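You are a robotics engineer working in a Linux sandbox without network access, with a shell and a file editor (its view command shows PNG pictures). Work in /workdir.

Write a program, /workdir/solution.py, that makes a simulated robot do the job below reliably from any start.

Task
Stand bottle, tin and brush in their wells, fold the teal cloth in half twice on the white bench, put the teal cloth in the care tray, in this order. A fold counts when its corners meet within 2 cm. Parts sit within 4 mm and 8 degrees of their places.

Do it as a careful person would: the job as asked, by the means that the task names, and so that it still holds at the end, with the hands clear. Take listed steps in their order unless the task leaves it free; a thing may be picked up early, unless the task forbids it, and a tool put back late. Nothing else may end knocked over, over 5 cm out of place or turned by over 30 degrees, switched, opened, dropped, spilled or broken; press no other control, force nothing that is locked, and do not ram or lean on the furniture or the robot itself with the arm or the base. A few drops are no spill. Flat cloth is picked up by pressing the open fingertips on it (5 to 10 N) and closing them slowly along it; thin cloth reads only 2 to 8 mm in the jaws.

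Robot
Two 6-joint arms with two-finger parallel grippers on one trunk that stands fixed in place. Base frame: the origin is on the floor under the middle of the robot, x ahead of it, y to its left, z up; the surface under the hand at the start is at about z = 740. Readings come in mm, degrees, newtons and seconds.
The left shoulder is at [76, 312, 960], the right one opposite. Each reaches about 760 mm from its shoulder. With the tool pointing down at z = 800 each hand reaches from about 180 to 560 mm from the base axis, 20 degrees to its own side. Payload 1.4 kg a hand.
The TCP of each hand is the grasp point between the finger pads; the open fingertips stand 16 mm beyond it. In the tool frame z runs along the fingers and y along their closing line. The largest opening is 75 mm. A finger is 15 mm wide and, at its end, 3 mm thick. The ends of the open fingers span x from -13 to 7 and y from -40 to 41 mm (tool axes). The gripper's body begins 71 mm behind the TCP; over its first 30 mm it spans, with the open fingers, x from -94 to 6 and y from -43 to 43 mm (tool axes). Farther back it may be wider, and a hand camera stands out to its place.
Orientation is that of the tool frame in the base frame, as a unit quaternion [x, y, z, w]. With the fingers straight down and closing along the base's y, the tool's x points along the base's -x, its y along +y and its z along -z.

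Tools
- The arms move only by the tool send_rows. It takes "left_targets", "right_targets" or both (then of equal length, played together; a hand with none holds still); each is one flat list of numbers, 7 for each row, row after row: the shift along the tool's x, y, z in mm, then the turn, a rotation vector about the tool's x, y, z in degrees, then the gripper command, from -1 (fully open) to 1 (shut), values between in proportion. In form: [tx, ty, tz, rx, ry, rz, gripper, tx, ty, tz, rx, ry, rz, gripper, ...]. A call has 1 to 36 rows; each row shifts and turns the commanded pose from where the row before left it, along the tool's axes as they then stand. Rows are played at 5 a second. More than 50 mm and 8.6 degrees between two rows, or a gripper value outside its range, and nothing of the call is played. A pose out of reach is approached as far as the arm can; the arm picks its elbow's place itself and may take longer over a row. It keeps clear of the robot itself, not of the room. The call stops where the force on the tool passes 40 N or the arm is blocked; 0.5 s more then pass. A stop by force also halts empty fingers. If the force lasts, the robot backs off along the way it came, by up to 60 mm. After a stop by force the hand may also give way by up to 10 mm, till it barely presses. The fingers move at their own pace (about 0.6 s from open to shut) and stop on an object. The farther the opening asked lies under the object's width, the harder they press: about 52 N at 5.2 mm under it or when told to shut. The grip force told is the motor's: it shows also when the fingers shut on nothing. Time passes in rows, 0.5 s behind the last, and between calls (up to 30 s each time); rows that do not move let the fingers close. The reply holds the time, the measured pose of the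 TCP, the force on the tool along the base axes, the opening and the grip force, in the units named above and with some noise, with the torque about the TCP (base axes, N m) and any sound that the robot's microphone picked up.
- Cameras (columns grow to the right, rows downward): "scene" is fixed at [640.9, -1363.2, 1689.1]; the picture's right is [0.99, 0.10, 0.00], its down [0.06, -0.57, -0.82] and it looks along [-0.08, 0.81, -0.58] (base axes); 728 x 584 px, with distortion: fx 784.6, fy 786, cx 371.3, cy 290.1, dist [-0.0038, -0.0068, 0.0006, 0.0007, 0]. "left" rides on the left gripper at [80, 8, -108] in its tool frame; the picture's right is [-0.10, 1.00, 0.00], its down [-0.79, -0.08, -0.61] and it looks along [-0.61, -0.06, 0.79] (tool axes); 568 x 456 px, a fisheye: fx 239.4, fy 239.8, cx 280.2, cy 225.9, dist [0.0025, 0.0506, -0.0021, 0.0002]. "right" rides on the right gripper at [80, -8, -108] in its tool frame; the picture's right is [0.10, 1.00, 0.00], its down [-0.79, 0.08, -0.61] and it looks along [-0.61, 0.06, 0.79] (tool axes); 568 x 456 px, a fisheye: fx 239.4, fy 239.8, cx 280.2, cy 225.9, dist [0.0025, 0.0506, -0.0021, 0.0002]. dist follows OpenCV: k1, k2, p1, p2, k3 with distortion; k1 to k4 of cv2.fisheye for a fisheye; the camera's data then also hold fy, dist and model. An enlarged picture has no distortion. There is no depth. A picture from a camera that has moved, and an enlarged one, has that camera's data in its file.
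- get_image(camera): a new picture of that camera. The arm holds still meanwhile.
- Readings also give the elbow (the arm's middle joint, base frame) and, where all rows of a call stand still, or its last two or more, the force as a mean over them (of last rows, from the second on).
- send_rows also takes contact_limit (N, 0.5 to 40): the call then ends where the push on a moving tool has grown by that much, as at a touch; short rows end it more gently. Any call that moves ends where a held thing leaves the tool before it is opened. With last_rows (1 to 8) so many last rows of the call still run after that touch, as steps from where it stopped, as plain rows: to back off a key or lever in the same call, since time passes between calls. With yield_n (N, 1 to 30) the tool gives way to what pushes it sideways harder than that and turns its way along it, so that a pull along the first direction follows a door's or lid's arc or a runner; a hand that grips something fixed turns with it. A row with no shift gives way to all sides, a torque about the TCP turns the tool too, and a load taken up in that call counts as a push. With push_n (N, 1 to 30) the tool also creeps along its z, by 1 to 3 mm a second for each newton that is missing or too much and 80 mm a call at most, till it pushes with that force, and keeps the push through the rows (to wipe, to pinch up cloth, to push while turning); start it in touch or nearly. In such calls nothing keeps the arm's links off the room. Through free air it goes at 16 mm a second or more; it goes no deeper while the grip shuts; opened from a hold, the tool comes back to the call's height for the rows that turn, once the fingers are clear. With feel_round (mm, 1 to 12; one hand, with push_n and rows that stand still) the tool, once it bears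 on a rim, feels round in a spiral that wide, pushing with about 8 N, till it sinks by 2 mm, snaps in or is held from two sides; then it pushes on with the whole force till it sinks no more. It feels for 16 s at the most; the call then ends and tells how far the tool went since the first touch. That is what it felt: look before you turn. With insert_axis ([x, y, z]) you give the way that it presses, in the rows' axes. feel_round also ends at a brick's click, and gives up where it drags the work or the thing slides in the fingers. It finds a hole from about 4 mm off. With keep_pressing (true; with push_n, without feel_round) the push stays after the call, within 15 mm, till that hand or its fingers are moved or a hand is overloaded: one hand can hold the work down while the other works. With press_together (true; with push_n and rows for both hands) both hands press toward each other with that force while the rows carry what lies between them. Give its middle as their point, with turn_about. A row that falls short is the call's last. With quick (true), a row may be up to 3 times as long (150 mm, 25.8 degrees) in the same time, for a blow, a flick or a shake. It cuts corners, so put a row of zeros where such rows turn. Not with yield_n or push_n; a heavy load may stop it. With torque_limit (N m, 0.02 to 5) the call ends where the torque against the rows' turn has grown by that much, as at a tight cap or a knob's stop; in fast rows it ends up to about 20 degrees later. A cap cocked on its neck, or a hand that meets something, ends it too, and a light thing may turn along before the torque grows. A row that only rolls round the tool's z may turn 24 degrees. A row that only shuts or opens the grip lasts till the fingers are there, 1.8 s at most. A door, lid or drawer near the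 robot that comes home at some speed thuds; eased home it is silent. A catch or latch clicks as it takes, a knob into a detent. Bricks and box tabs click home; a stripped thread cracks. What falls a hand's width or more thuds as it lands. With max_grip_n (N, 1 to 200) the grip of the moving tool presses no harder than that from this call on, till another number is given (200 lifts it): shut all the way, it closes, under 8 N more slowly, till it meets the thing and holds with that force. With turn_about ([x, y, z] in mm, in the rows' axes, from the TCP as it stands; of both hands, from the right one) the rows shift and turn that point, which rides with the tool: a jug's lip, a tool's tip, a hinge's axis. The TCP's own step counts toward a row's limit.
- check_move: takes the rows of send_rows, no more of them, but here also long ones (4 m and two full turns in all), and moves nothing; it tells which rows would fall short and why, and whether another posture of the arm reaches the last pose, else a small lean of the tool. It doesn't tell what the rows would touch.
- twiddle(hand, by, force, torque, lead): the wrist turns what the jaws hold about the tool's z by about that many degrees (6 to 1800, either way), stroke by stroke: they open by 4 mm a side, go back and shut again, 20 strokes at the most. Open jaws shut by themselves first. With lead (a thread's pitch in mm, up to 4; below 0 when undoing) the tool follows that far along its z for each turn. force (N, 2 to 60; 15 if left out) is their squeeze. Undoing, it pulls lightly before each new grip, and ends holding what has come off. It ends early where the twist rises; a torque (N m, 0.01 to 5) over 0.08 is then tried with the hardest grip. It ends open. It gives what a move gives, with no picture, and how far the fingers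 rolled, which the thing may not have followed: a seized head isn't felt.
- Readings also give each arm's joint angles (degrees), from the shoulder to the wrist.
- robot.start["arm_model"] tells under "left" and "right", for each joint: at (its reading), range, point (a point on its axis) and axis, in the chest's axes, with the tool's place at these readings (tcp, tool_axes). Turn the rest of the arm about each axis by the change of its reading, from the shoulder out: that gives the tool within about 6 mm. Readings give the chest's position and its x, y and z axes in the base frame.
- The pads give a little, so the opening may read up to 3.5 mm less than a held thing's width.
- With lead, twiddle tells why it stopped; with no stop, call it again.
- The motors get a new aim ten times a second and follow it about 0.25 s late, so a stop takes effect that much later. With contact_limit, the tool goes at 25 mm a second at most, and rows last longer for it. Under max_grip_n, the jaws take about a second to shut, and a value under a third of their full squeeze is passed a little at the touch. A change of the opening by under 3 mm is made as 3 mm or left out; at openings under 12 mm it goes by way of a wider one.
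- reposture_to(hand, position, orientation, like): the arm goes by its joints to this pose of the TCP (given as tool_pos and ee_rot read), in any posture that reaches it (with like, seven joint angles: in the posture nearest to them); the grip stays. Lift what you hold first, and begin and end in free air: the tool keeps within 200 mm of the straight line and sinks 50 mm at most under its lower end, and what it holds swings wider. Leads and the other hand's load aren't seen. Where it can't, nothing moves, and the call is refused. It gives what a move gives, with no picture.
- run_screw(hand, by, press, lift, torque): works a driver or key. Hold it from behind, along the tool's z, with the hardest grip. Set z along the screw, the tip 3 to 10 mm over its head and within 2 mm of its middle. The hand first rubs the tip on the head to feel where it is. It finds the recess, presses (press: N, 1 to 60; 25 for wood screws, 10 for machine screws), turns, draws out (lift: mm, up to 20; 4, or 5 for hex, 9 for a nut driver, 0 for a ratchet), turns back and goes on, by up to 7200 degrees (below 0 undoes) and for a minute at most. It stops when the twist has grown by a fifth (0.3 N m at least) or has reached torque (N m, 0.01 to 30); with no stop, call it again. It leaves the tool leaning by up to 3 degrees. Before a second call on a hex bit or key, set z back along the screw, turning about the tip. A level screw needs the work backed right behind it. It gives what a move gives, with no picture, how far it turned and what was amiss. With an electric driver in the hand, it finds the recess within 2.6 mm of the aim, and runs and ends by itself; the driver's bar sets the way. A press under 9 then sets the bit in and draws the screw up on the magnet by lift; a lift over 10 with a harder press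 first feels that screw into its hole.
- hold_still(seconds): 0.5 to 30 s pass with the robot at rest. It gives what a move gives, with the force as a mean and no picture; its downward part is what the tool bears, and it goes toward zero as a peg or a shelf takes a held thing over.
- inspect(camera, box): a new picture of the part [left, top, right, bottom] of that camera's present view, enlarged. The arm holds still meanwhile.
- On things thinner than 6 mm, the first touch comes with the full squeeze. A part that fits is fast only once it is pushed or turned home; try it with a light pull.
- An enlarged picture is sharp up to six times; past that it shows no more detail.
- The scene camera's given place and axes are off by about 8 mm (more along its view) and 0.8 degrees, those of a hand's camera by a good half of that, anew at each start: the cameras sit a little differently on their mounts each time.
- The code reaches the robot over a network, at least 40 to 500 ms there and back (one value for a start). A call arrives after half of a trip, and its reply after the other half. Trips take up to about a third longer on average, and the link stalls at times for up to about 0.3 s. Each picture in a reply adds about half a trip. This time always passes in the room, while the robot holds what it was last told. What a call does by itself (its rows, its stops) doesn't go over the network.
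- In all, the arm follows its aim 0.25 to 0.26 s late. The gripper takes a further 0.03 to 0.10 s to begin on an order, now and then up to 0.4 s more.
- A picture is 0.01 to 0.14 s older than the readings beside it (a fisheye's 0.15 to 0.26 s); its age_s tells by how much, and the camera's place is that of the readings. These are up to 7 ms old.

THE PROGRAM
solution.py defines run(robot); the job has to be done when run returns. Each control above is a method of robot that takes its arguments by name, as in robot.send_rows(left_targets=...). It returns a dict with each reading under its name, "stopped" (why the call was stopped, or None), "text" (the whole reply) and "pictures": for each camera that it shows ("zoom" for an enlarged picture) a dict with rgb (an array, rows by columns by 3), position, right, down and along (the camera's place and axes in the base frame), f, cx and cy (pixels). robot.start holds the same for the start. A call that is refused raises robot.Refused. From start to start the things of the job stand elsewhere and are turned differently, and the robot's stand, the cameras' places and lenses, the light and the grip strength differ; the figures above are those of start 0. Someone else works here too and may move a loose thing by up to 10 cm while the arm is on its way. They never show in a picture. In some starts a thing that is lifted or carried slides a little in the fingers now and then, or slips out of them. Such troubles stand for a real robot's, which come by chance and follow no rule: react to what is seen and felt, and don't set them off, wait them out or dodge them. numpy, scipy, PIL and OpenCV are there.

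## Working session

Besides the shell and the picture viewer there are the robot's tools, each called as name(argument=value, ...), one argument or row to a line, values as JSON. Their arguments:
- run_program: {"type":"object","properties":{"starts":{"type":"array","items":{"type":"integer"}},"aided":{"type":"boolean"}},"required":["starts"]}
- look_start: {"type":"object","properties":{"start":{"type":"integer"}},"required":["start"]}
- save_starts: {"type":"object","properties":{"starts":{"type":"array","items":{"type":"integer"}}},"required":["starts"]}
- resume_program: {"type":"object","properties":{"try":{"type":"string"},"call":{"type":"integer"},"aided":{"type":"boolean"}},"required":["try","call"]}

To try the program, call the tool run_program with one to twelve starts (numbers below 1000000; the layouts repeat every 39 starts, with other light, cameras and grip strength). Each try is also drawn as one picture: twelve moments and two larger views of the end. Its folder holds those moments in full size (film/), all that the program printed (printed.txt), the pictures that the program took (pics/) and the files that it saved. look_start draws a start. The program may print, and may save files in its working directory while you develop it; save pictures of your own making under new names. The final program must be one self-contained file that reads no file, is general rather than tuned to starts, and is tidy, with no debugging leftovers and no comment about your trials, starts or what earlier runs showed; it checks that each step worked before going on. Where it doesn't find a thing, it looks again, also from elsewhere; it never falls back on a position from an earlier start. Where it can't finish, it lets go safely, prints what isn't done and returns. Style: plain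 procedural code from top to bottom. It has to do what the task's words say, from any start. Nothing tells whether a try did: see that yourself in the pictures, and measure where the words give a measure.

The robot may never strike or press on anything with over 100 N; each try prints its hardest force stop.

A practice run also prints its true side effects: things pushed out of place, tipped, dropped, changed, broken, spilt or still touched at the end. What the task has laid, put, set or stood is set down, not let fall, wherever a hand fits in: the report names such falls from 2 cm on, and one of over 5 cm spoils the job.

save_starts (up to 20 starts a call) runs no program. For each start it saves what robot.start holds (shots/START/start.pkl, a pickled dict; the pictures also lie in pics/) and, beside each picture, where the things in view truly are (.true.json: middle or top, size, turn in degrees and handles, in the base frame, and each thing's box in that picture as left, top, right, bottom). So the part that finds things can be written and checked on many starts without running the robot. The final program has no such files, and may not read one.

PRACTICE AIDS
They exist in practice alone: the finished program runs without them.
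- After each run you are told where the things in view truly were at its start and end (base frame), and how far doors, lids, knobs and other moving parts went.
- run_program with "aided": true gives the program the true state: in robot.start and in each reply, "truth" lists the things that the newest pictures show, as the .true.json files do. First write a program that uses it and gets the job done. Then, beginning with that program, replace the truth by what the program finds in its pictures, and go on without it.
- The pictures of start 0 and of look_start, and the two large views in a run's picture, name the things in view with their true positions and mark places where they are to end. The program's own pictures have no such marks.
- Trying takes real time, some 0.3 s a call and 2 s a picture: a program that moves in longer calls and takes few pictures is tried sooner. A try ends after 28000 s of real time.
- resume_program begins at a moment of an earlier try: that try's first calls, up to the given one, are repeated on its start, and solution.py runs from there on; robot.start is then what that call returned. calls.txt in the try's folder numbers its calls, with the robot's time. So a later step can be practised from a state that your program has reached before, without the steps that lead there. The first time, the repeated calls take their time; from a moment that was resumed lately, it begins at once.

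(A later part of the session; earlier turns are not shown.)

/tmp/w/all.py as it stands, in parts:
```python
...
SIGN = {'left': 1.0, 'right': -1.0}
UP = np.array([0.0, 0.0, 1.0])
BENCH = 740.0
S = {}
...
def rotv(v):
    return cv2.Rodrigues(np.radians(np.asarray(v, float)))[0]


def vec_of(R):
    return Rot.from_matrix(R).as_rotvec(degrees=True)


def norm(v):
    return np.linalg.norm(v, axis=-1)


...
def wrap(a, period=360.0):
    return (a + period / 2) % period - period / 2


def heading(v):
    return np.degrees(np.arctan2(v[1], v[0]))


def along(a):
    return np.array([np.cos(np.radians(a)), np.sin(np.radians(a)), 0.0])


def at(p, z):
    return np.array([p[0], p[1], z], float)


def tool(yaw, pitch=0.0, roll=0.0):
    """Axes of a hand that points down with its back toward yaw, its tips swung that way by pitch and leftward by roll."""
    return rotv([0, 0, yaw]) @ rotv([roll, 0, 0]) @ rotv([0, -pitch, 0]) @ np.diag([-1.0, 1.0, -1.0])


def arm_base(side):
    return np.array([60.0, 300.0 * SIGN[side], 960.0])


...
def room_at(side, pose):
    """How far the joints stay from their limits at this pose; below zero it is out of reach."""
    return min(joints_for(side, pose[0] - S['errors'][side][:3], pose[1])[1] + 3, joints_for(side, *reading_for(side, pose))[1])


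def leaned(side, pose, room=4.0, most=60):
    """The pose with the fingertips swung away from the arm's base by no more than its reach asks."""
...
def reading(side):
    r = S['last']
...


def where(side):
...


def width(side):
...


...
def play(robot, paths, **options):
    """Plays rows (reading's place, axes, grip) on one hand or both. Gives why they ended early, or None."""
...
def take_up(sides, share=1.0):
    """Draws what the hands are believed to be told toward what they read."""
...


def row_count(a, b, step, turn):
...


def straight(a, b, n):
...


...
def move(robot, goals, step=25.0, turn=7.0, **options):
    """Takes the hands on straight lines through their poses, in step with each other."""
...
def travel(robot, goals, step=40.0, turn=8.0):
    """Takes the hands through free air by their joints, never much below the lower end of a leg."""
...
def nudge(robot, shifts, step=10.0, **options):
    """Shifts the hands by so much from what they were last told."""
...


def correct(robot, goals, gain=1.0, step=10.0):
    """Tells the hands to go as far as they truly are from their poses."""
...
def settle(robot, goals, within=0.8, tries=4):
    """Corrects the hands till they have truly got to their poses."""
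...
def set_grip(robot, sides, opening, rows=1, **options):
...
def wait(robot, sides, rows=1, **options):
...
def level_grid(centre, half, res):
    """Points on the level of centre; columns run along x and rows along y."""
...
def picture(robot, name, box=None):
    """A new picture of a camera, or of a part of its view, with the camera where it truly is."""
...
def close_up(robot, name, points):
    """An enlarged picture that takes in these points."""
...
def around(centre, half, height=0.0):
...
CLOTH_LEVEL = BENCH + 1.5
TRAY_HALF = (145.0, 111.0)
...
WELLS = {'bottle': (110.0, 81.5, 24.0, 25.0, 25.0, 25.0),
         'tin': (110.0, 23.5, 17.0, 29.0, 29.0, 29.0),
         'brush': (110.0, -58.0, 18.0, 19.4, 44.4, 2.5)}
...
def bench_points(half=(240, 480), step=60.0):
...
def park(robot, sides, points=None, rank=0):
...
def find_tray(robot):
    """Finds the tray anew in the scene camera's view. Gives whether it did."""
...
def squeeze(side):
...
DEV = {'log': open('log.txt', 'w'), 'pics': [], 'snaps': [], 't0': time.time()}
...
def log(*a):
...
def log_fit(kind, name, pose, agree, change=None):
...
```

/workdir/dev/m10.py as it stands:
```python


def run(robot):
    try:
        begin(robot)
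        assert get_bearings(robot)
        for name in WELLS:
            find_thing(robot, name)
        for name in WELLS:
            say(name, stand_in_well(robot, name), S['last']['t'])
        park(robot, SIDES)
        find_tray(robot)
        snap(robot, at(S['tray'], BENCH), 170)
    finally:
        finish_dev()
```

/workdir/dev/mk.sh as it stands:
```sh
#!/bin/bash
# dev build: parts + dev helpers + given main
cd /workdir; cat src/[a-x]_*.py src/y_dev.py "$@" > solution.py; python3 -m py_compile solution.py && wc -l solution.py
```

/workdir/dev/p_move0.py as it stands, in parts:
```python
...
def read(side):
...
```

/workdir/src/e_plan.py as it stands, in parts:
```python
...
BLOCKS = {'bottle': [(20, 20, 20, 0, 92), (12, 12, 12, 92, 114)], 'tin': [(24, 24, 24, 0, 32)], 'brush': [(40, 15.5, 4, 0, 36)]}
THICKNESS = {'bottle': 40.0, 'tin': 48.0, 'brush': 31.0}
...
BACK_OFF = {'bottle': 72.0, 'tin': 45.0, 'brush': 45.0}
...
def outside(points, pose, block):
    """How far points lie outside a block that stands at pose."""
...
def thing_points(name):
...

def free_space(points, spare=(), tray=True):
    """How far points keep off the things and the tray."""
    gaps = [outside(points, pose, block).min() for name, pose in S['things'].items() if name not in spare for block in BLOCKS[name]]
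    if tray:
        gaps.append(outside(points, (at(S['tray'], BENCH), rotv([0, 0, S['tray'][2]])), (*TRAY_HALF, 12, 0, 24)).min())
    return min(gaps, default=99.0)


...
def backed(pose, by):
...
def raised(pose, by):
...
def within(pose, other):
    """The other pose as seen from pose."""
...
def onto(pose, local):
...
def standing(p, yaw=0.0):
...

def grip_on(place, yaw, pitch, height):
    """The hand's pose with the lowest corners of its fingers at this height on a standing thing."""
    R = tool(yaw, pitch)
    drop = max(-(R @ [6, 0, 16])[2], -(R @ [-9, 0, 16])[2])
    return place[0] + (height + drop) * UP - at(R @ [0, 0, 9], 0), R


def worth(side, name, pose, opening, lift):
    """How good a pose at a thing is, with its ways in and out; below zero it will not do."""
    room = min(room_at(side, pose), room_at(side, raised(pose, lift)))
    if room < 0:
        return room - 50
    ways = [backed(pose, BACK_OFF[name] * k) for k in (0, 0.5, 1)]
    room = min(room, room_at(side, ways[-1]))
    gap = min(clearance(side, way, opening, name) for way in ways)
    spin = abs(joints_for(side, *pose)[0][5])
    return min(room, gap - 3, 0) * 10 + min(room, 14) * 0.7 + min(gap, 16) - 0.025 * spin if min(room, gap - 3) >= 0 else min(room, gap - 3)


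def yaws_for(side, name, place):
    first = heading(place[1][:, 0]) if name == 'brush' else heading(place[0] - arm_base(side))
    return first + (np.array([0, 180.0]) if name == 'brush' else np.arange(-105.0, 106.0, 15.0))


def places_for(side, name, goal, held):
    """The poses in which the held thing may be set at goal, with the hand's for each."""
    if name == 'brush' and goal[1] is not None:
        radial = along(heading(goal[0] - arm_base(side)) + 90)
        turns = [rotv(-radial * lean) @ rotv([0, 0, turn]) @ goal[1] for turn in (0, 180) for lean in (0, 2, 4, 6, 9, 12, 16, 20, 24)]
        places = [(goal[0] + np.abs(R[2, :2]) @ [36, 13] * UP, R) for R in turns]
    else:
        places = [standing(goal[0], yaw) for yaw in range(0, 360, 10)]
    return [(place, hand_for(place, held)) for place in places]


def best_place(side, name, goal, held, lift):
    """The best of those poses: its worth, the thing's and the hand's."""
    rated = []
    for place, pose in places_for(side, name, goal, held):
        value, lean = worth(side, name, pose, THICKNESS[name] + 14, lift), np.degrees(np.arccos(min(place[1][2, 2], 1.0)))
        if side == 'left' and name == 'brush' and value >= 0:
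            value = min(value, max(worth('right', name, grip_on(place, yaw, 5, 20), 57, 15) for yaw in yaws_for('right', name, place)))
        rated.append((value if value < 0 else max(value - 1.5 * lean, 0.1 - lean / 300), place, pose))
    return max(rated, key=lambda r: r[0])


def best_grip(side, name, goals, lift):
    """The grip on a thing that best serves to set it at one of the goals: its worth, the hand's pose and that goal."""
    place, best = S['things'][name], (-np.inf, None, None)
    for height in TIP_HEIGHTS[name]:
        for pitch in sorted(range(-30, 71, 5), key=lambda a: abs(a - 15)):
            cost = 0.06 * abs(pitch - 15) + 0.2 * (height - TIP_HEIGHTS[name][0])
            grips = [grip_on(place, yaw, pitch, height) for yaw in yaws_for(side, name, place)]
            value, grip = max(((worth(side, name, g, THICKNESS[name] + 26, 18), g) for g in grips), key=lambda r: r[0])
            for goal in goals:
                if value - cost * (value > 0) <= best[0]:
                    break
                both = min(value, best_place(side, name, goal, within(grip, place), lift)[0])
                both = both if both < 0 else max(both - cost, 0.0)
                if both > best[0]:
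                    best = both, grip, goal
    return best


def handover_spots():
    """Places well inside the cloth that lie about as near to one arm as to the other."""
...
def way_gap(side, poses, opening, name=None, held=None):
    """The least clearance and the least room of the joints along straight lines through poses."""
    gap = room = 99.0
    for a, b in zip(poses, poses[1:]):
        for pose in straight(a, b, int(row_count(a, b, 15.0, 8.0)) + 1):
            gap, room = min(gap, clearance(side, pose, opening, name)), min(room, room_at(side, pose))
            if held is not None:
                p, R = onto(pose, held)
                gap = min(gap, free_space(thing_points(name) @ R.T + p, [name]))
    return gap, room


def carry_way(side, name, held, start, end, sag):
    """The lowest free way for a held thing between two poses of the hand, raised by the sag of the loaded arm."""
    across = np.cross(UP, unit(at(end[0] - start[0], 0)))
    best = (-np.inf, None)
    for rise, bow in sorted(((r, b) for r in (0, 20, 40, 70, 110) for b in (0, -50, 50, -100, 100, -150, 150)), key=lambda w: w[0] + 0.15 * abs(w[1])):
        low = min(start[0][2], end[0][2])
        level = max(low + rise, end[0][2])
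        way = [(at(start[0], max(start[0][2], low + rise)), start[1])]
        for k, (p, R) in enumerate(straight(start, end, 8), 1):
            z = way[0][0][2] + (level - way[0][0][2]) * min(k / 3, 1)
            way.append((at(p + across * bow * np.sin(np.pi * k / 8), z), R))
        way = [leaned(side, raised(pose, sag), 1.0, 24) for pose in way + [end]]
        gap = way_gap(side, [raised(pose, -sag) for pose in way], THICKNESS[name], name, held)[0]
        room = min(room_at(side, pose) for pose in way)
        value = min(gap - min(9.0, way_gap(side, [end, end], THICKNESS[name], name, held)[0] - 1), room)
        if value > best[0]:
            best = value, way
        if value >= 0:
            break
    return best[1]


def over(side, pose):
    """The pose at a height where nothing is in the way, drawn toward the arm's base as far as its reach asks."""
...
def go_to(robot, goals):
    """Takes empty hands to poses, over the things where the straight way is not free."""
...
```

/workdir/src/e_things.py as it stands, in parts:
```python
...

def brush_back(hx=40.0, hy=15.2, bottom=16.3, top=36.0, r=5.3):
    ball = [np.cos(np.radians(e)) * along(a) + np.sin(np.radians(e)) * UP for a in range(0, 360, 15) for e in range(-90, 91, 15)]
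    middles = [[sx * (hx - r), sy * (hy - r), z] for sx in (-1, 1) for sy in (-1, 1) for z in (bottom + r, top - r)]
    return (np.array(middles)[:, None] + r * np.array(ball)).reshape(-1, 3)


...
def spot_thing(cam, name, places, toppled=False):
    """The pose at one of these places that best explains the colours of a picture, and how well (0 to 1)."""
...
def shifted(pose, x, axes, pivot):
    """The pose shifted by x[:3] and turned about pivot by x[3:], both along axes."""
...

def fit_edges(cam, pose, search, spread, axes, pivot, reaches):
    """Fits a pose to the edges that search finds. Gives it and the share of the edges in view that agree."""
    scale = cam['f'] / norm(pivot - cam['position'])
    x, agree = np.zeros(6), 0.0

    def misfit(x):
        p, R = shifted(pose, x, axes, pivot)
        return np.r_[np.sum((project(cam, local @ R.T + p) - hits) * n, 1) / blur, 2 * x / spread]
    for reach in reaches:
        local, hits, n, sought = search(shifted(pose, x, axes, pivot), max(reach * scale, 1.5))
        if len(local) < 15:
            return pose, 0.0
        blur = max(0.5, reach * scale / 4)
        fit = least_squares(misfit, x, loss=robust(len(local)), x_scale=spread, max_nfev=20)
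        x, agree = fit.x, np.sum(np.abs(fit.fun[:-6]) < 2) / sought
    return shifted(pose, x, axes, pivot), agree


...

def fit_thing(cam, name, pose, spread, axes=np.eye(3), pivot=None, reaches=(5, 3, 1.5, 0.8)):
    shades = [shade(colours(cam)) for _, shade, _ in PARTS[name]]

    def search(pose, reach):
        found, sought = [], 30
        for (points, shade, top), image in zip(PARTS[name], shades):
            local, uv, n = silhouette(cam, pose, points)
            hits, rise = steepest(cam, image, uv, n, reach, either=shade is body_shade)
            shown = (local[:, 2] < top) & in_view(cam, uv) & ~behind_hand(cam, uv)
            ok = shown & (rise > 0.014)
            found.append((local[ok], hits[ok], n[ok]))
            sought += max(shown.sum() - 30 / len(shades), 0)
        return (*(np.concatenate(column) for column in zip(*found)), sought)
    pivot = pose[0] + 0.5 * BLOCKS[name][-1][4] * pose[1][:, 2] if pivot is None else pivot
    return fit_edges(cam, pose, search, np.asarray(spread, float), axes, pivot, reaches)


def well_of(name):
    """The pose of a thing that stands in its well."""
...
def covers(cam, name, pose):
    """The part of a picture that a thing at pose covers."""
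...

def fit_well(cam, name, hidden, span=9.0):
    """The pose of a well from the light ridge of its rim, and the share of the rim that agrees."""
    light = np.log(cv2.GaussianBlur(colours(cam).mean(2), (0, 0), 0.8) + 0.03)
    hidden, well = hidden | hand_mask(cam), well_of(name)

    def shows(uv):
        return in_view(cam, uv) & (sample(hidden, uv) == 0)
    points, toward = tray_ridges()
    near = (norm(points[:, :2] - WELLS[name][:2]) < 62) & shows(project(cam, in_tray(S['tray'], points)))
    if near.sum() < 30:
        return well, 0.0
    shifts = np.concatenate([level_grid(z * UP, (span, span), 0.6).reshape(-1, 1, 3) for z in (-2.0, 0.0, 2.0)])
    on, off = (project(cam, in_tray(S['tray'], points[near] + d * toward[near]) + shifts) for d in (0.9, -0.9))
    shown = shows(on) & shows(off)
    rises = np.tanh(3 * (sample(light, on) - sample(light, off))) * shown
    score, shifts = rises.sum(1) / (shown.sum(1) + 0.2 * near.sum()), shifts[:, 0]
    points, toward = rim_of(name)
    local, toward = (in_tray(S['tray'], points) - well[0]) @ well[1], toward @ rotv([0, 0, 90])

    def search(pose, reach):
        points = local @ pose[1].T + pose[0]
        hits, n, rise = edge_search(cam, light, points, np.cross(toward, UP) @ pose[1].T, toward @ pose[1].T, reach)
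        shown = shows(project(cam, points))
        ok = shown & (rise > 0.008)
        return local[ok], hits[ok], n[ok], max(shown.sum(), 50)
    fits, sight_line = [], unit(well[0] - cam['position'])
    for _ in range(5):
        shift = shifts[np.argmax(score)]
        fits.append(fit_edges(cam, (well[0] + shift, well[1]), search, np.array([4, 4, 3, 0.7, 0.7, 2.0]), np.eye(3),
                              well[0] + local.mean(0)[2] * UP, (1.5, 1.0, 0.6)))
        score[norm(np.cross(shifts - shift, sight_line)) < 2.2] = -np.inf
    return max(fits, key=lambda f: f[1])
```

View /workdir/dev/last.png

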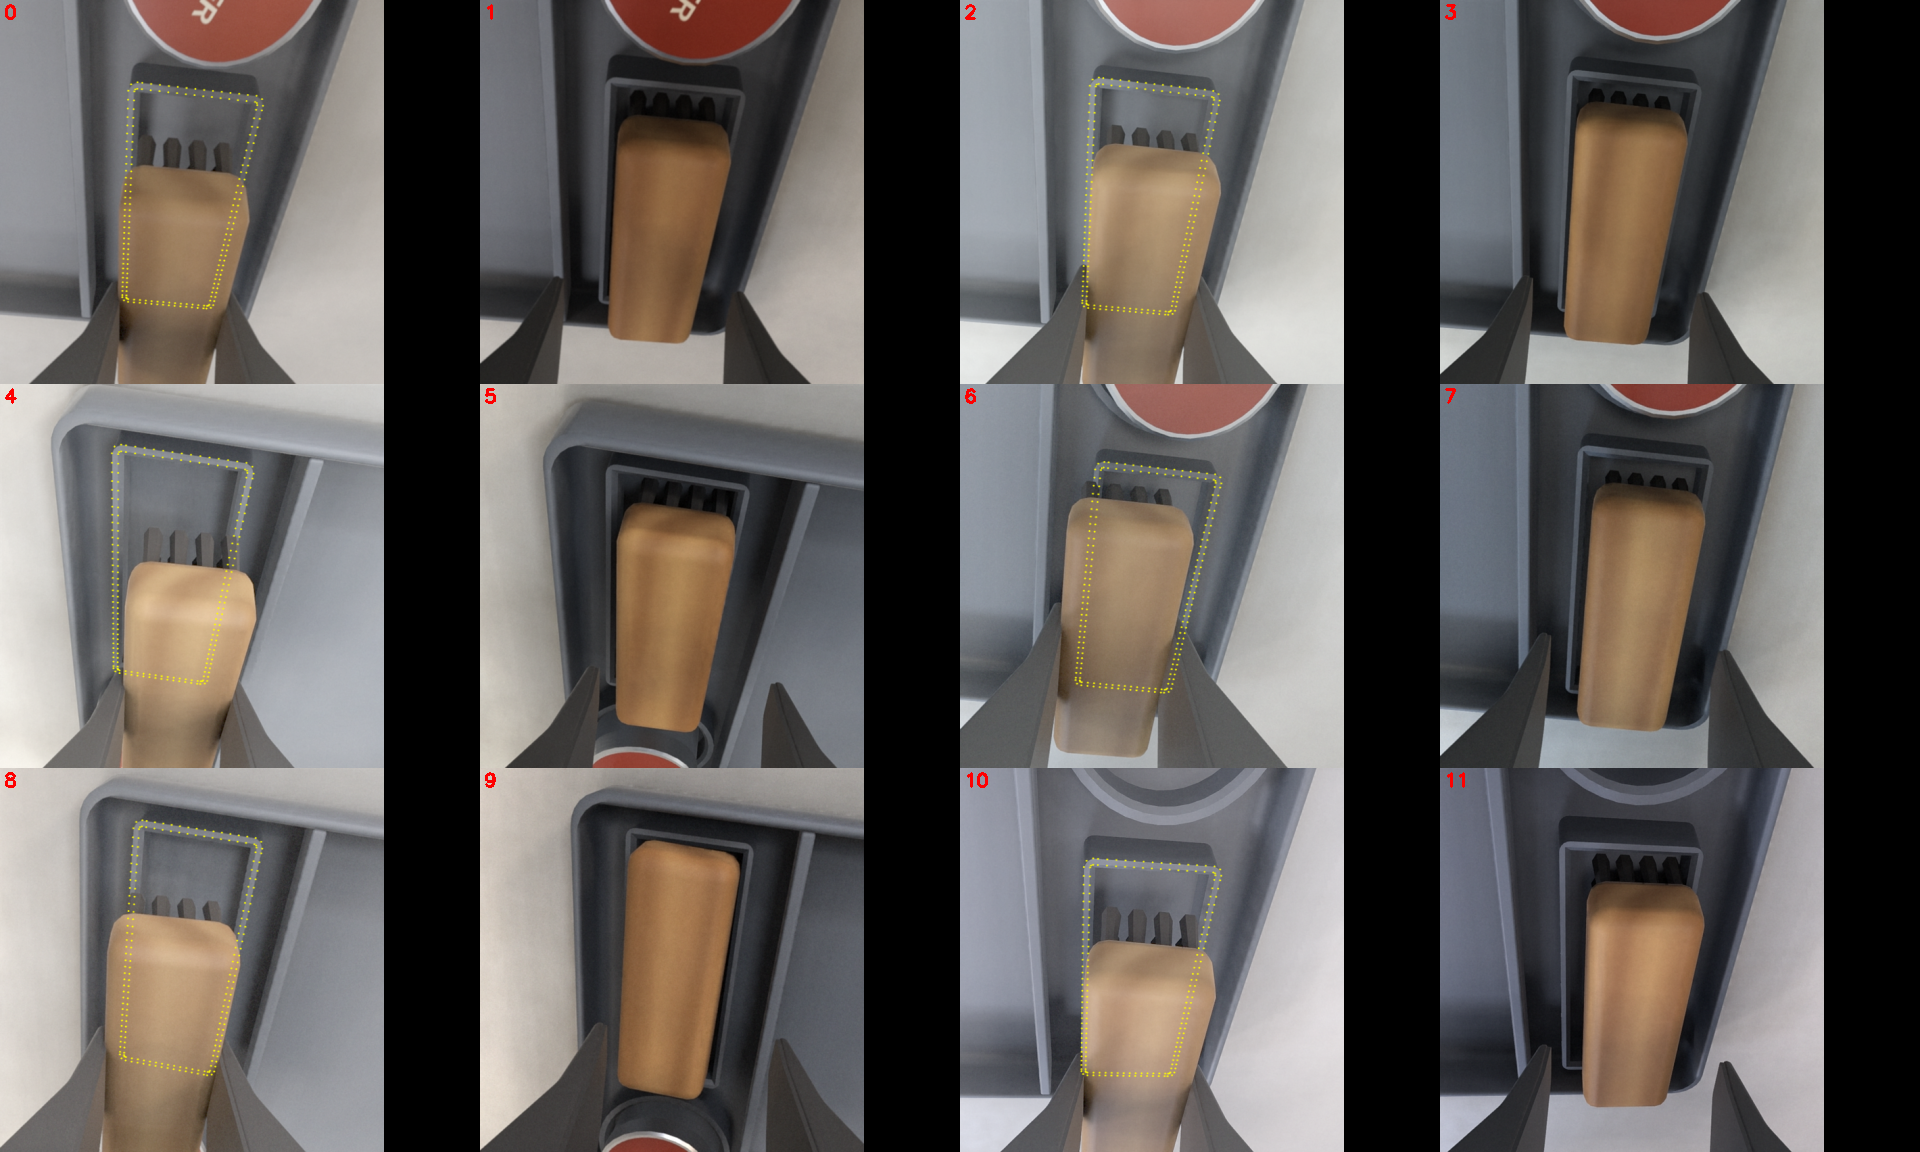

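```bash
cd /workdir && python3 - <<'E'
s=open('src/e_things.py').read()
s=s.replace("def brush_back(hx=40.0, hy=15.2,","def brush_back(hx=40.0, hy=15.4,")
s=s.replace("reaches=(5, 3, 1.5, 0.8)):\n    shades","reaches=(5, 3, 1.5, 0.8), sunk=-1.0):\n    \"\"\"Fits a thing's pose to its outline, of which what lies under sunk is hidden. Gives it and the share that agrees.\"\"\"\n    shades")
s=s.replace("shown = (local[:, 2] < top) & in_view","shown = (local[:, 2] < top) & (local[:, 2] > sunk) & in_view")
s=s.replace("sought += max(shown.sum() - 30 / len(shades), 0)","sought += shown.sum()").replace("found, sought = [], 30","found, sought = [], 0").replace("for column in zip(*found)), sought)","for column in zip(*found)), max(sought, 45))")
s=s.replace("def fit_well(cam, name, hidden, span=9.0):\n    \"\"\"The pose of a well from","def fit_well(cam, name, hidden, guess, span):\n    \"\"\"The pose of a well within span of guess, from")
s=s.replace("level_grid(z * UP, (span, span), 0.6)","level_grid(guess - well[0] + z * UP, (span, span), 0.6)")
s=s.replace("    for _ in range(5):\n        shift = shifts","    for _ in range(5 if span > 5 else 2):\n        shift = shifts")
open('src/e_things.py','w').write(s)

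s=open('src/e_plan.py').read()
a=s.index('def grip_on('); b=s.index('def worth(')
s=s[:a]+'''def upright(place):
    return place[1][2, 2] > 0.7


def middle_of(name, place):
    return place[0] + place[1][:, 2] * BLOCKS[name][-1][4] / 2


def grip_on(name, place, yaw, pitch, height):
    """The hand's pose with the lowest corners of its fingers at this height on a standing thing, or low on one that lies."""
    R = tool(yaw, pitch)
    drop = max(-(R @ [6, 0, 16])[2], -(R @ [-9, 0, 16])[2])
    tips = place[0] + place[1][:, 2] * height - (0 if upright(place) else THICKNESS[name] / 2 - 9) * UP
    return tips + drop * UP - at(R @ [0, 0, 9], 0), R


'''+s[b:]
s=s.replace("grip_on(place, yaw, 5, 20)","grip_on(name, place, yaw, 5, 20)").replace("grip_on(place, yaw, pitch, height) for","grip_on(name, place, yaw, pitch, height) for")
s=s.replace('''    room = min(room_at(side, pose), room_at(side, raised(pose, lift)))
''','''    other_hand = arm_base(SIDES[side == 'left']) + [225, 0, 0]
    room = min(room_at(side, pose), room_at(side, raised(pose, lift)), norm((pose[0] - other_hand)[:2]) - 200)
''')
a=s.index('def yaws_for('); b=s.index('def places_for(')
s=s[:a]+'''def long_axis(name, place):
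    """The level axis across which a thing has to be gripped, or None."""
    return place[1][:, 2] if not upright(place) else place[1][:, 0] if name == 'brush' else None


def yaws_for(side, name, place):
    if long_axis(name, place) is None:
        return heading(place[0] - arm_base(side)) + np.arange(-105.0, 106.0, 15.0)
    return heading(long_axis(name, place)) + np.array([0, 180.0])


'''+s[b:]
s=s.replace('''                p, R = onto(pose, held)
                gap = min(gap, free_space(thing_points(name) @ R.T + p, [name]))
''','''                points = points_at(name, onto(pose, held))
                gap = min(gap, free_space(points, [name]), points[:, 2].min() - BENCH)
''')
s=s.replace('''def free_space(''','''def points_at(name, pose):
    return thing_points(name) @ pose[1].T + pose[0]


def free_space(''')
s=s.replace('''    for rise, bow in sorted(((r, b) for r in (0, 20, 40, 70, 110) for b in (0, -50, 50, -100, 100, -150, 150)), key=lambda w: w[0] + 0.15 * abs(w[1])):
        low = min(start[0][2], end[0][2])
        level = max(low + rise, end[0][2])
        way = [(at(start[0], max(start[0][2], low + rise)), start[1])]
        for k, (p, R) in enumerate(straight(start, end, 8), 1):
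            z = way[0][0][2] + (level - way[0][0][2]) * min(k / 3, 1)
''','''    shapes = [(rise, bow, late) for rise in (0, 20, 40, 70, 110) for bow in (0, -50, 50, -100, 100, -150, 150) for late in ((5, 3, 1, 0) if rise == 0 else (0,))]
    for rise, bow, late in sorted(shapes, key=lambda w: w[0] + 0.15 * abs(w[1]) - w[2]):
        low = min(start[0][2], end[0][2])
        level = max(low + rise, end[0][2])
        way = [(at(start[0], max(start[0][2], low + rise)), start[1])]
        for k, (p, R) in enumerate(straight(start, end, 8), 1):
            z = way[0][0][2] + (level - way[0][0][2]) * np.clip((k - late) / 2, 0, 1)
''')
open('src/e_plan.py','w').write(s)
E
cat > src/e_wells.py <<'E'


# ---------------------------------------------------------------- standing the things in their wells

# How far a thing may be from where it is thought to be: on a level top, anyhow, and in the fingers.
ON_LEVEL = np.array([6, 6, 1.5, 1.5, 1.5, 8])
ANYHOW = np.array([10, 10, 8, 10, 10, 10])
IN_HAND = np.array([5, 1, 5, 1.5, 8, 1.5])
WIDE = (12, 7, 4, 2, 1)


def zoom_on(robot, camera, points, margin):
    return close_up(robot, camera, np.concatenate([points + margin * d for d in np.r_[np.eye(3), -np.eye(3)]]))


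def refit(robot, camera, name, pose):
    """The pose of a thing that lies free near pose, fitted in an enlarged picture; None where it is not there."""
    cam = zoom_on(robot, camera, points_at(name, pose), 14.0)
    sunk = WELLS[name][2] if norm(pose[0] - well_of(name)[0]) < 10 else -1.0
    found, agree = fit_thing(cam, name, pose, ON_LEVEL, reaches=WIDE[1:], sunk=sunk)
    if agree < 0.75:
        other, better = fit_thing(cam, name, pose, ANYHOW, reaches=WIDE, sunk=sunk)
        if better > max(agree + 0.15, 0.7):
            found, agree = other, better
    log_fit('free', name, found, [agree])  #DEV
    return found if agree > 0.55 else None


def search(robot, camera, name, places):
    """Looks for a thing at these places in a new picture. Gives its pose or None."""
    cam = picture(robot, camera)
    for toppled in (False, True) if name == 'bottle' else (False,):
        left = places
        for _ in range(3):
            guess, score = spot_thing(cam, name, left, toppled)
            log('spot', name, camera, toppled, None if guess is None else guess[0], score)  #DEV
            if score < 0.55:
                break
            found = refit(robot, camera, name, guess)
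            if found:
                return found
            left = left[norm(left - at(middle_of(name, guess), BENCH)) > 30]
    return None


def find_thing(robot, name):
    """Looks for a thing all over the bench, with the scene camera and then from the hands. Gives whether it found it."""
    views = [('scene', None)] + [(s, leaned(s, (at(arm_base(s) + r * along(a * SIGN[s]), BENCH + 205), tool(a * SIGN[s] + turn))))
                                 for s in SIDES for r, a, turn in ((260, 0, 0), (400, 10, 0), (400, -25, 40), (300, -50, 0))]
    for camera, pose in views:
        park(robot, [s for s in SIDES if s != camera])
        if pose:
            travel(robot, {camera: pose})
            wait(robot, [camera])
        found = search(robot, camera, name, bench_points((480, 720), 3.0))
        if found:
            S['things'][name] = found
            return True
    S['things'].pop(name, None)
    return False


def look_again(robot, side, name):
    """Looks from a hand for a thing at or round its last place. Gives whether it found it."""
    pose = S['things'][name]
    picture(robot, side)
    found = refit(robot, side, name, pose) or search(robot, side, name, level_grid(at(pose[0], BENCH), (140, 140), 2.5).reshape(-1, 3))
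    S['things'][name] = found or pose
    return found is not None


def shift_with(grip, name, old, new):
    """The hand's pose after a thing has turned out to lie at new instead of old."""
    axes = long_axis(name, old), long_axis(name, new)
    turn = rotv([0, 0, 0 if axes[0] is None or axes[1] is None else wrap(heading(axes[1]) - heading(axes[0]), 180)])
    return middle_of(name, new) + turn @ (grip[0] - middle_of(name, old)), turn @ grip[1]


def holds(side):
    return width(side) > 8 and squeeze(side) > 15


def seen_in_hand(robot, side, name, held):
    """The pose of a held thing in the hand, which it may have slid or turned in."""
    hand = where(side)
    pose, pads = onto(hand, held), hand[0] + 8 * hand[1][:, 2]
    cam = zoom_on(robot, side, points_at(name, pose), 8.0)
    fits = [fit_thing(cam, name, pose, IN_HAND, hand[1], pads)]
    if fits[0][1] < 0.7:
        drops = range(0, 70, 10) if name == 'bottle' else (0, 8)
        cam = zoom_on(robot, side, np.r_[points_at(name, pose), points_at(name, raised(pose, -drops[-1]))], 18.0)
        guesses = [shifted(raised(pose, -drop), np.array([0, 0, 0, 0, turn, 0.0]), hand[1], pads) for drop in drops for turn in (0, -14, 14)]
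        fits += [fit_thing(cam, name, guess, 2 * IN_HAND, hand[1], pads, WIDE) for guess in guesses]
    pose, agree = max(fits, key=lambda f: f[1])
    log_fit('held', name, pose, [fits[0][1], agree], within(held, within(hand, pose)))  #DEV
    return within(hand, pose) if agree > 0.5 else held


def back_off(robot, side, name):
    take_up([side], 0.5)
    move(robot, {side: leaned(side, backed(where(side), BACK_OFF[name]), 0.0, 12)}, step=12)


def pick(robot, side, name, grip):
    """Takes hold of a thing, looking at it on the way there. Gives its pose in the hand, or None."""
    planned, aim = S['things'][name], grip
    set_grip(robot, [side], 75)
    for stage in ('over', 'before', 'at'):
        before = backed(aim, BACK_OFF[name])
        if stage == 'at':
            found = not any(correct(robot, {side: backed(aim, by)}, step=12.0) for by in (14.0, 1.0))
            found = found and refit(robot, side, name, S['things'][name])
            S['things'][name] = found or S['things'][name]
        else:
            go_to(robot, {side: over(side, before) if stage == 'over' else before})
            wait(robot, [side])
            found = look_again(robot, side, name) or stage == 'over'
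        last, aim = aim, shift_with(grip, name, planned, S['things'][name])
        if not found or row_count(last, aim, 12.0, 8.0) > 1 or upright(planned) != upright(S['things'][name]):
            return back_off(robot, side, name) if stage == 'at' else None
    settle(robot, {side: aim}, 1.3, 2)
    held = within(where(side), found)
    set_grip(robot, [side], 0)
    if not holds(side):
        wait(robot, [side], 2)
    if not holds(side) or abs(width(side) - THICKNESS[name]) > 7:
        set_grip(robot, [side], 75, 2)
        return back_off(robot, side, name)
    return held[0] - [0, middle_of(name, held)[1], 0], held[1]


def sag_of(side):
    return max((S['aim'][side][0] - reading(side)[0])[2], 0.0)


def hoist(robot, side, name, held):
    """Lifts a held thing just clear of the bench, or of the tray where that is under it. Gives the hand's pose there."""
    points = points_at(name, onto(where(side), held))
    at_tray = outside(points, standing(at(S['tray'], BENCH), S['tray'][2]), (*TRAY_HALF, 12, 0, 999)).min() < 12
    pose = raised(where(side), max(BENCH + (36 if at_tray else 19) - points[:, 2].min(), 0.0))
    for _ in range(3):
        if where(side)[0][2] < pose[0][2] - 4 and holds(side):
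            move(robot, {side: leaned(side, raised(pose, sag_of(side)), 1.0, 24)}, step=8)
    return pose


def bring(robot, side, name, held, goal, lift):
    """Carries a held thing to lift over goal. Gives its pose in the hand, or None where it is lost, and whether it got there."""
    for _ in range(4):
        start = hoist(robot, side, name, held)
        if not holds(side):
            break
        held = seen_in_hand(robot, side, name, held)
        if points_at(name, onto(where(side), held))[:, 2].min() < BENCH + 9:
            continue
        value, _, pose = best_place(side, name, goal, held, lift)
        if value < -8 and goal[1] is not None:
            break
        end = raised(pose, lift)
        if not move(robot, {side: carry_way(side, name, held, start, end, sag_of(side))}, step=22):
            correct(robot, {side: leaned(side, end, 3.0, 10)})
        if not holds(side):
            break
        picture(robot, side)
        held = seen_in_hand(robot, side, name, held)
        if norm(onto(where(side), held)[0] - goal[0] - lift * UP) < 16:
            return held, True
    if not holds(side):
        S['things'][name] = standing(at(onto(where(side), held)[0], BENCH), heading(onto(where(side), held)[1][:, 0]))
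    return held if holds(side) else None, False


def lower(robot, side, pose, heights):
    """Lets a loaded hand down onto pose by steps, righting it on the way. Gives how far over pose it came to rest."""
    for height in heights:
        correct(robot, {side: raised(pose, height)}, step=6.0)
    nudge(robot, {side: -(where(side)[0][2] - pose[0][2] + 3) * UP}, step=3.5)
    return where(side)[0][2] - pose[0][2]


def release(robot, side, name):
    """Lets what the thing stands on bear the load, opens and draws back."""
    here, there = S['aim'][side], raised(reading(side), -1.5)
    rows = straight(here, there, 1 + int(row_count(here, there, 5.0, 2.0)))
    play(robot, {side: [(*pose, S['grip'][side]) for pose in rows]})
    set_grip(robot, [side], THICKNESS[name] + 14, 2)
    back_off(robot, side, name)


def set_down(robot, side, name, held, goal):
    """Stands a held thing at a free place, or straight under the hand where it can't get there. Gives whether it stands."""
    held, there = bring(robot, side, name, held, goal, 19)
    if held:
        pose = best_place(side, name, goal, held, 19)[2]
        if not there:
            pose = raised(where(side), BENCH - points_at(name, onto(where(side), held))[:, 2].min())
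        lower(robot, side, pose, (10, 4))
        foot, axes = onto(where(side), held)
        S['things'][name] = standing(at(foot, CLOTH_LEVEL), heading(axes[:, 0]))
        release(robot, side, name)
    return held is not None


def offset_from(cam, place, pose):
    """How far pose lies beside place, once it is slid along the line of sight to the level of place."""
    line = pose[0] - cam['position']
    return pose[0] - place[0] - line * (pose[0][2] - place[0][2]) / line[2]


def seen_well(robot, side, name, held, guess, span):
    """The pose of the well under a held thing with the picture that shows it; None where it is not there."""
    cam = zoom_on(robot, side, np.r_[around(guess, 36, 20), points_at(name, (guess, well_of(name)[1]))[::3]], 9.0)
    well, agree = fit_well(cam, name, covers(cam, name, onto(where(side), held)), guess, span)
    log_fit('well', name, well, [agree], within(well_of(name), well))  #DEV
    return (standing(well[0], heading(well[1][:, 0])) if agree > 0.6 else None), cam


def nearest_place(side, name, goal, held, lift):
    return min(places_for(side, name, goal, held), key=lambda option: row_count(where(side), raised(option[1], lift), 10.0, 1.0))


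def centre_brush(robot, side, held, well):
    """Slides the brush, whose bristles have play in their well, to the middle of it."""
    for _ in range(3):
        held = seen_in_hand(robot, side, 'brush', held)
        seen, cam = seen_well(robot, side, 'brush', held, well[0], 3.0)
        if not seen or not holds(side):
            break
        off = offset_from(cam, nearest_place(side, 'brush', seen, held, 0)[0], onto(where(side), held))
        log('centre', off)  #DEV
        if not 1.3 < norm(off) < 9:
            break
        settle(robot, {side: (where(side)[0] - off + 0.5 * UP, where(side)[1])}, 0.7, 3)


def seat(robot, name, held):
    """Stands the thing in the right hand in its well, else on the cloth. Gives whether it has set it down."""
    side, depth = 'right', WELLS[name][2] - 4
    for attempt in range(4):
        held, there = bring(robot, side, name, held, well_of(name), 34)
        well = seen_well(robot, side, name, held, well_of(name)[0], 9.0)[0] if there else None
        if not well:
            break
        pose = nearest_place(side, name, well, held, 34)[1]
        pose = pose[0] + min(attempt, 1) * 1.5 * along(120 * attempt), pose[1]
        short = lower(robot, side, pose, (26, depth + 5, depth + 1.5))
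        if 3 < short < depth - 4:
            nudge(robot, {side: -8 * UP}, step=2.0)
        log('short', short, where(side)[0] - pose[0])  #DEV
        if holds(side) and short < depth - 4:
            if name == 'brush':
                centre_brush(robot, side, held, well)
            release(robot, side, name)
            S['things'][name] = well
            if look_again(robot, side, name):
                off = offset_from(S[side + '_view'], well, S['things'][name])
                log('seated?', off, S['things'][name][0][2] - well[0][2], vec_of(within(well, S['things'][name])[1]))  #DEV
                if norm(off) < 7 and S['things'][name][1][2, 2] > np.cos(np.radians(6)):
                    S['things'][name] = well_of(name)
                    S['seated'].append(name)
            return True
    return held is not None and set_down(robot, side, name, held, handover_spots()[0])


def stand_in_well(robot, name):
    """Takes a thing to its well, by way of the cloth where the right hand can't do it alone. Gives whether it is there."""
    known = handed = False
    for _ in range(12):
        if not known and not find_thing(robot, name):
            break
        side = 'right'
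        value, grip, goal = best_grip(side, name, [well_of(name)], 34)
        if value < (-8 if handed else 2):
            options = [(*best_grip(s, name, handover_spots(), 19), s) for s in SIDES]
            value, grip, goal, side = max(options, key=lambda option: option[0])
        log('PLAN', name, side, value, S['things'][name][0], goal[0])  #DEV
        if value < -12:
            break
        park(robot, [s for s in SIDES if s != side])
        planned = S['things'][name]
        held = pick(robot, side, name, grip)
        if not held:
            known, handed = norm(S['things'][name][0] - planned[0]) > 5, False
            continue
        known = handed = seat(robot, name, held) if goal[1] is not None else set_down(robot, side, name, held, goal)
        if name in S['seated']:
            return True
        if not known:
            set_grip(robot, [side], 75)
            go_to(robot, {side: over(side, where(side))})
            known = look_again(robot, side, name)
        if goal[1] is not None:
            find_tray(robot)
    return False
E
sed -i 's/    def search(pose, reach):/    def edges(pose, reach):/; s/fit_edges(cam, pose, search, /fit_edges(cam, pose, edges, /; s/well\[1\]), search, /well[1]), edges, /; s/sought = search(shifted/sought = edges(shifted/; s/the edges that search finds/what edges finds/' src/e_things.py; grep -n "search" src/e_things.py; dev/mk.sh dev/m10.py
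```

```text
228:        hits, n, rise = edge_search(cam, light, points, np.cross(toward, UP) @ pose[1].T, toward @ pose[1].T, reach)
1818 solution.py
```

run_program(
  starts=[7,1,20,5,28,36,2,4],
  aided=true,
)

```text
start 7: the program ran to its end; ended at 289 s after 257 calls; force stops 0; side effects: none; picture: runs/020_start7/film.png
truly, at the start (base frame, mm): polish bottle middle [505.0, 324.0, 797.0], turned -9.0 degrees; wax tin middle [633.0, 413.0, 756.0], turned -57.0 degrees; upholstery brush middle [387.0, 293.0, 758.0], turned -1.0 degrees; teal cloth middle [507.0, 35.0, 741.0], its own corners [[310.0, 190.0, 741.0], [355.0, -151.0, 741.0], [694.0, -114.0, 741.0], [650.0, 227.0, 741.0]], 100% lying open; white bench top [645.0, 35.0, 740.0], turned -90.0 degrees; care tray top [461.0, -275.0, 744.0], turned -90.0 degrees; care tray middle [495.0, -275.0, 752.0], turned -90.0 degrees
truly, at the end (base frame, mm): polish bottle middle [606.0, -194.0, 801.0], turned -78.0 degrees; wax tin middle [603.0, -252.0, 760.0], turned -89.0 degrees; upholstery brush middle [603.0, -335.0, 762.0], turned -90.0 degrees; teal cloth middle [507.0, 35.0, 741.0], its own corners [[310.0, 190.0, 741.0], [355.0, -151.0, 741.0], [694.0, -114.0, 741.0], [650.0, 227.0, 741.0]], 100% lying open; white bench top [645.0, 35.0, 740.0], turned -90.0 degrees; care tray top [461.0, -275.0, 744.0], turned -90.0 degrees; care tray middle [495.0, -275.0, 752.0], turned -90.0 degrees
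bottle True 123.3
tin True 205.0
brush True 284.1

start 1: the program ran to its end; ended at 333 s after 348 calls; force stops 0; side effects: none; picture: runs/020_start1/film.png
truly, at the start (base frame, mm): polish bottle middle [296.0, 257.0, 797.0], turned -176.0 degrees; wax tin middle [392.0, 289.0, 756.0], turned 0.0 degrees; upholstery brush middle [310.0, 366.0, 758.0], turned -129.0 degrees; teal cloth middle [371.0, -19.0, 741.0], its own corners [[184.0, 148.0, 741.0], [207.0, -195.0, 741.0], [549.0, -179.0, 741.0], [526.0, 164.0, 741.0]], 100% lying open; white bench top [495.0, -15.0, 740.0], turned -90.0 degrees; care tray top [311.0, -325.0, 744.0], turned -90.0 degrees; care tray middle [345.0, -325.0, 752.0], turned -90.0 degrees
truly, at the end (base frame, mm): polish bottle middle [296.0, 257.0, 797.0], turned -176.0 degrees; wax tin middle [455.0, -301.0, 760.0], turned -73.0 degrees; upholstery brush middle [456.0, -385.0, 762.0], turned 90.0 degrees; teal cloth middle [371.0, -19.0, 741.0], its own corners [[184.0, 148.0, 741.0], [207.0, -195.0, 741.0], [549.0, -179.0, 741.0], [526.0, 164.0, 741.0]], 100% lying open; white bench top [495.0, -15.0, 740.0], turned -90.0 degrees; care tray top [311.0, -325.0, 744.0], turned -90.0 degrees; care tray middle [345.0, -325.0, 752.0], turned -90.0 degrees
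bottle False 197.5
tin True 259.1
brush True 328.0

start 20: the program ran to its end; ended at 256 s after 241 calls; force stops 0; side effects: none; picture: runs/020_start20/film.png
truly, at the start (base frame, mm): polish bottle middle [772.0, 242.0, 797.0], turned 103.0 degrees; wax tin middle [569.0, 413.0, 756.0], turned 44.0 degrees; upholstery brush middle [495.0, 292.0, 758.0], turned 69.0 degrees; teal cloth middle [529.0, 42.0, 741.0], its own corners [[342.0, 208.0, 741.0], [366.0, -135.0, 741.0], [707.0, -117.0, 741.0], [683.0, 225.0, 741.0]], 100% lying open; white bench top [645.0, 35.0, 740.0], turned -90.0 degrees; care tray top [461.0, -275.0, 744.0], turned -90.0 degrees; care tray middle [495.0, -275.0, 752.0], turned -90.0 degrees
truly, at the end (base frame, mm): polish bottle middle [604.0, -194.0, 801.0], turned 42.0 degrees; wax tin middle [604.0, -253.0, 760.0], turned 20.0 degrees; upholstery brush middle [603.0, -333.0, 762.0], turned 90.0 degrees; teal cloth middle [529.0, 42.0, 741.0], its own corners [[341.0, 208.0, 741.0], [367.0, -135.0, 741.0], [707.0, -117.0, 741.0], [683.0, 225.0, 741.0]], 100% lying open; white bench top [645.0, 35.0, 740.0], turned -90.0 degrees; care tray top [461.0, -275.0, 744.0], turned -90.0 degrees; care tray middle [495.0, -275.0, 752.0], turned -90.0 degrees
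bottle True 114.5
tin True 181.8
brush True 250.7

start 5: the program ran to its end; ended at 264 s after 239 calls; force stops 0; side effects: none; picture: runs/020_start5/film.png
truly, at the start (base frame, mm): polish bottle middle [652.0, 180.0, 797.0], turned -18.0 degrees; wax tin middle [407.0, 175.0, 756.0], turned 32.0 degrees; upholstery brush middle [372.0, 318.0, 758.0], turned -107.0 degrees; teal cloth middle [554.0, -48.0, 741.0], its own corners [[378.0, 130.0, 741.0], [379.0, -213.0, 741.0], [721.0, -219.0, 741.0], [720.0, 124.0, 741.0]], 100% lying open; white bench top [645.0, -65.0, 740.0], turned -90.0 degrees; care tray top [461.0, -375.0, 744.0], turned -90.0 degrees; care tray middle [495.0, -375.0, 752.0], turned -90.0 degrees
truly, at the end (base frame, mm): polish bottle middle [606.0, -294.0, 801.0], turned -76.0 degrees; wax tin middle [603.0, -351.0, 760.0], turned 45.0 degrees; upholstery brush middle [607.0, -434.0, 762.0], turned -90.0 degrees; teal cloth middle [554.0, -48.0, 741.0], its own corners [[378.0, 130.0, 741.0], [379.0, -213.0, 741.0], [721.0, -219.0, 741.0], [720.0, 124.0, 741.0]], 100% lying open; white bench top [645.0, -65.0, 740.0], turned -90.0 degrees; care tray top [461.0, -375.0, 744.0], turned -90.0 degrees; care tray middle [495.0, -375.0, 752.0], turned -90.0 degrees
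bottle True 116.3
tin True 187.0
brush True 258.1

start 28: the program ran to its end; ended at 313 s after 237 calls; force stops 0; side effects: none; picture: runs/020_start28/film.png
truly, at the start (base frame, mm): polish bottle middle [346.0, 192.0, 797.0], turned 123.0 degrees; wax tin middle [283.0, 331.0, 756.0], turned 102.0 degrees; upholstery brush middle [698.0, 212.0, 758.0], turned -43.0 degrees; teal cloth middle [493.0, -50.0, 741.0], its own corners [[306.0, 116.0, 741.0], [330.0, -227.0, 741.0], [671.0, -210.0, 741.0], [647.0, 133.0, 741.0]], 100% lying open; white bench top [595.0, -65.0, 740.0], turned -90.0 degrees; care tray top [411.0, -375.0, 744.0], turned -90.0 degrees; care tray middle [445.0, -375.0, 752.0], turned -90.0 degrees
truly, at the end (base frame, mm): polish bottle middle [554.0, -294.0, 801.0], turned 59.0 degrees; wax tin middle [555.0, -352.0, 760.0], turned 81.0 degrees; upholstery brush middle [556.0, -436.0, 762.0], turned 90.0 degrees; teal cloth middle [493.0, -50.0, 741.0], its own corners [[306.0, 116.0, 741.0], [330.0, -227.0, 741.0], [671.0, -210.0, 741.0], [647.0, 133.0, 741.0]], 100% lying open; white bench top [595.0, -65.0, 740.0], turned -90.0 degrees; care tray top [411.0, -375.0, 744.0], turned -90.0 degrees; care tray middle [445.0, -375.0, 752.0], turned -90.0 degrees
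bottle True 134.4
tin True 217.3
brush True 302.5

start 36: the program ran to its end; ended at 376 s after 251 calls; force stops 0; side effects: none; picture: runs/020_start36/film.png
truly, at the start (base frame, mm): polish bottle middle [754.0, 149.0, 797.0], turned 147.0 degrees; wax tin middle [447.0, 194.0, 756.0], turned 158.0 degrees; upholstery brush middle [353.0, 233.0, 758.0], turned -112.0 degrees; teal cloth middle [533.0, -60.0, 741.0], its own corners [[360.0, 121.0, 741.0], [355.0, -222.0, 741.0], [697.0, -234.0, 741.0], [702.0, 109.0, 741.0]], 100% lying open; white bench top [645.0, -65.0, 740.0], turned -90.0 degrees; care tray top [461.0, -375.0, 744.0], turned -90.0 degrees; care tray middle [495.0, -375.0, 752.0], turned -90.0 degrees
truly, at the end (base frame, mm): polish bottle middle [604.0, -294.0, 801.0], turned 77.0 degrees; wax tin middle [604.0, -353.0, 760.0], turned 149.0 degrees; upholstery brush middle [604.0, -436.0, 762.0], turned -91.0 degrees; teal cloth middle [533.0, -60.0, 741.0], its own corners [[360.0, 121.0, 741.0], [355.0, -222.0, 741.0], [697.0, -234.0, 741.0], [702.0, 109.0, 741.0]], 100% lying open; white bench top [645.0, -65.0, 740.0], turned -90.0 degrees; care tray top [461.0, -375.0, 744.0], turned -90.0 degrees; care tray middle [495.0, -375.0, 752.0], turned -90.0 degrees
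bottle True 162.2
tin True 256.9
brush True 367.1

start 2: the program ran to its end; ended at 241 s after 236 calls; force stops 0; side effects: none; picture: runs/020_start2/film.png
truly, at the start (base frame, mm): polish bottle middle [345.0, 266.0, 797.0], turned 108.0 degrees; wax tin middle [505.0, 275.0, 756.0], turned 173.0 degrees; upholstery brush middle [419.0, 324.0, 758.0], turned 65.0 degrees; teal cloth middle [482.0, 43.0, 741.0], its own corners [[289.0, 202.0, 741.0], [325.0, -139.0, 741.0], [666.0, -110.0, 741.0], [630.0, 232.0, 741.0]], 100% lying open; white bench top [595.0, 35.0, 740.0], turned -90.0 degrees; care tray top [411.0, -275.0, 744.0], turned -90.0 degrees; care tray middle [445.0, -275.0, 752.0], turned -90.0 degrees
truly, at the end (base frame, mm): polish bottle middle [555.0, -194.0, 801.0], turned 40.0 degrees; wax tin middle [555.0, -252.0, 760.0], turned 178.0 degrees; upholstery brush middle [556.0, -333.0, 762.0], turned 90.0 degrees; teal cloth middle [482.0, 43.0, 741.0], its own corners [[289.0, 202.0, 741.0], [325.0, -139.0, 741.0], [666.0, -110.0, 741.0], [630.0, 232.0, 741.0]], 100% lying open; white bench top [595.0, 35.0, 740.0], turned -90.0 degrees; care tray top [411.0, -275.0, 744.0], turned -90.0 degrees; care tray middle [445.0, -275.0, 752.0], turned -90.0 degrees
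bottle True 105.4
tin True 170.5
brush True 235.8

start 4: the program ran to its end; ended at 289 s after 238 calls; force stops 0; side effects: none; picture: runs/020_start4/film.png
truly, at the start (base frame, mm): polish bottle middle [372.0, 377.0, 797.0], turned 145.0 degrees; wax tin middle [294.0, 387.0, 756.0], turned 37.0 degrees; upholstery brush middle [508.0, 349.0, 758.0], turned 19.0 degrees; teal cloth middle [425.0, 114.0, 741.0], its own corners [[239.0, 281.0, 741.0], [261.0, -62.0, 741.0], [602.0, -47.0, 741.0], [580.0, 296.0, 741.0]], 100% lying open; white bench top [545.0, 85.0, 740.0], turned -90.0 degrees; care tray top [361.0, -225.0, 744.0], turned -90.0 degrees; care tray middle [395.0, -225.0, 752.0], turned -90.0 degrees
truly, at the end (base frame, mm): polish bottle middle [506.0, -143.0, 801.0], turned 65.0 degrees; wax tin middle [507.0, -202.0, 760.0], turned 4.0 degrees; upholstery brush middle [505.0, -282.0, 762.0], turned 90.0 degrees; teal cloth middle [425.0, 114.0, 741.0], its own corners [[239.0, 281.0, 741.0], [261.0, -62.0, 741.0], [602.0, -47.0, 741.0], [580.0, 296.0, 741.0]], 100% lying open; white bench top [545.0, 85.0, 740.0], turned -90.0 degrees; care tray top [361.0, -225.0, 744.0], turned -90.0 degrees; care tray middle [395.0, -225.0, 752.0], turned -90.0 degrees
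bottle True 128.6
tin True 204.3
brush True 283.3
```

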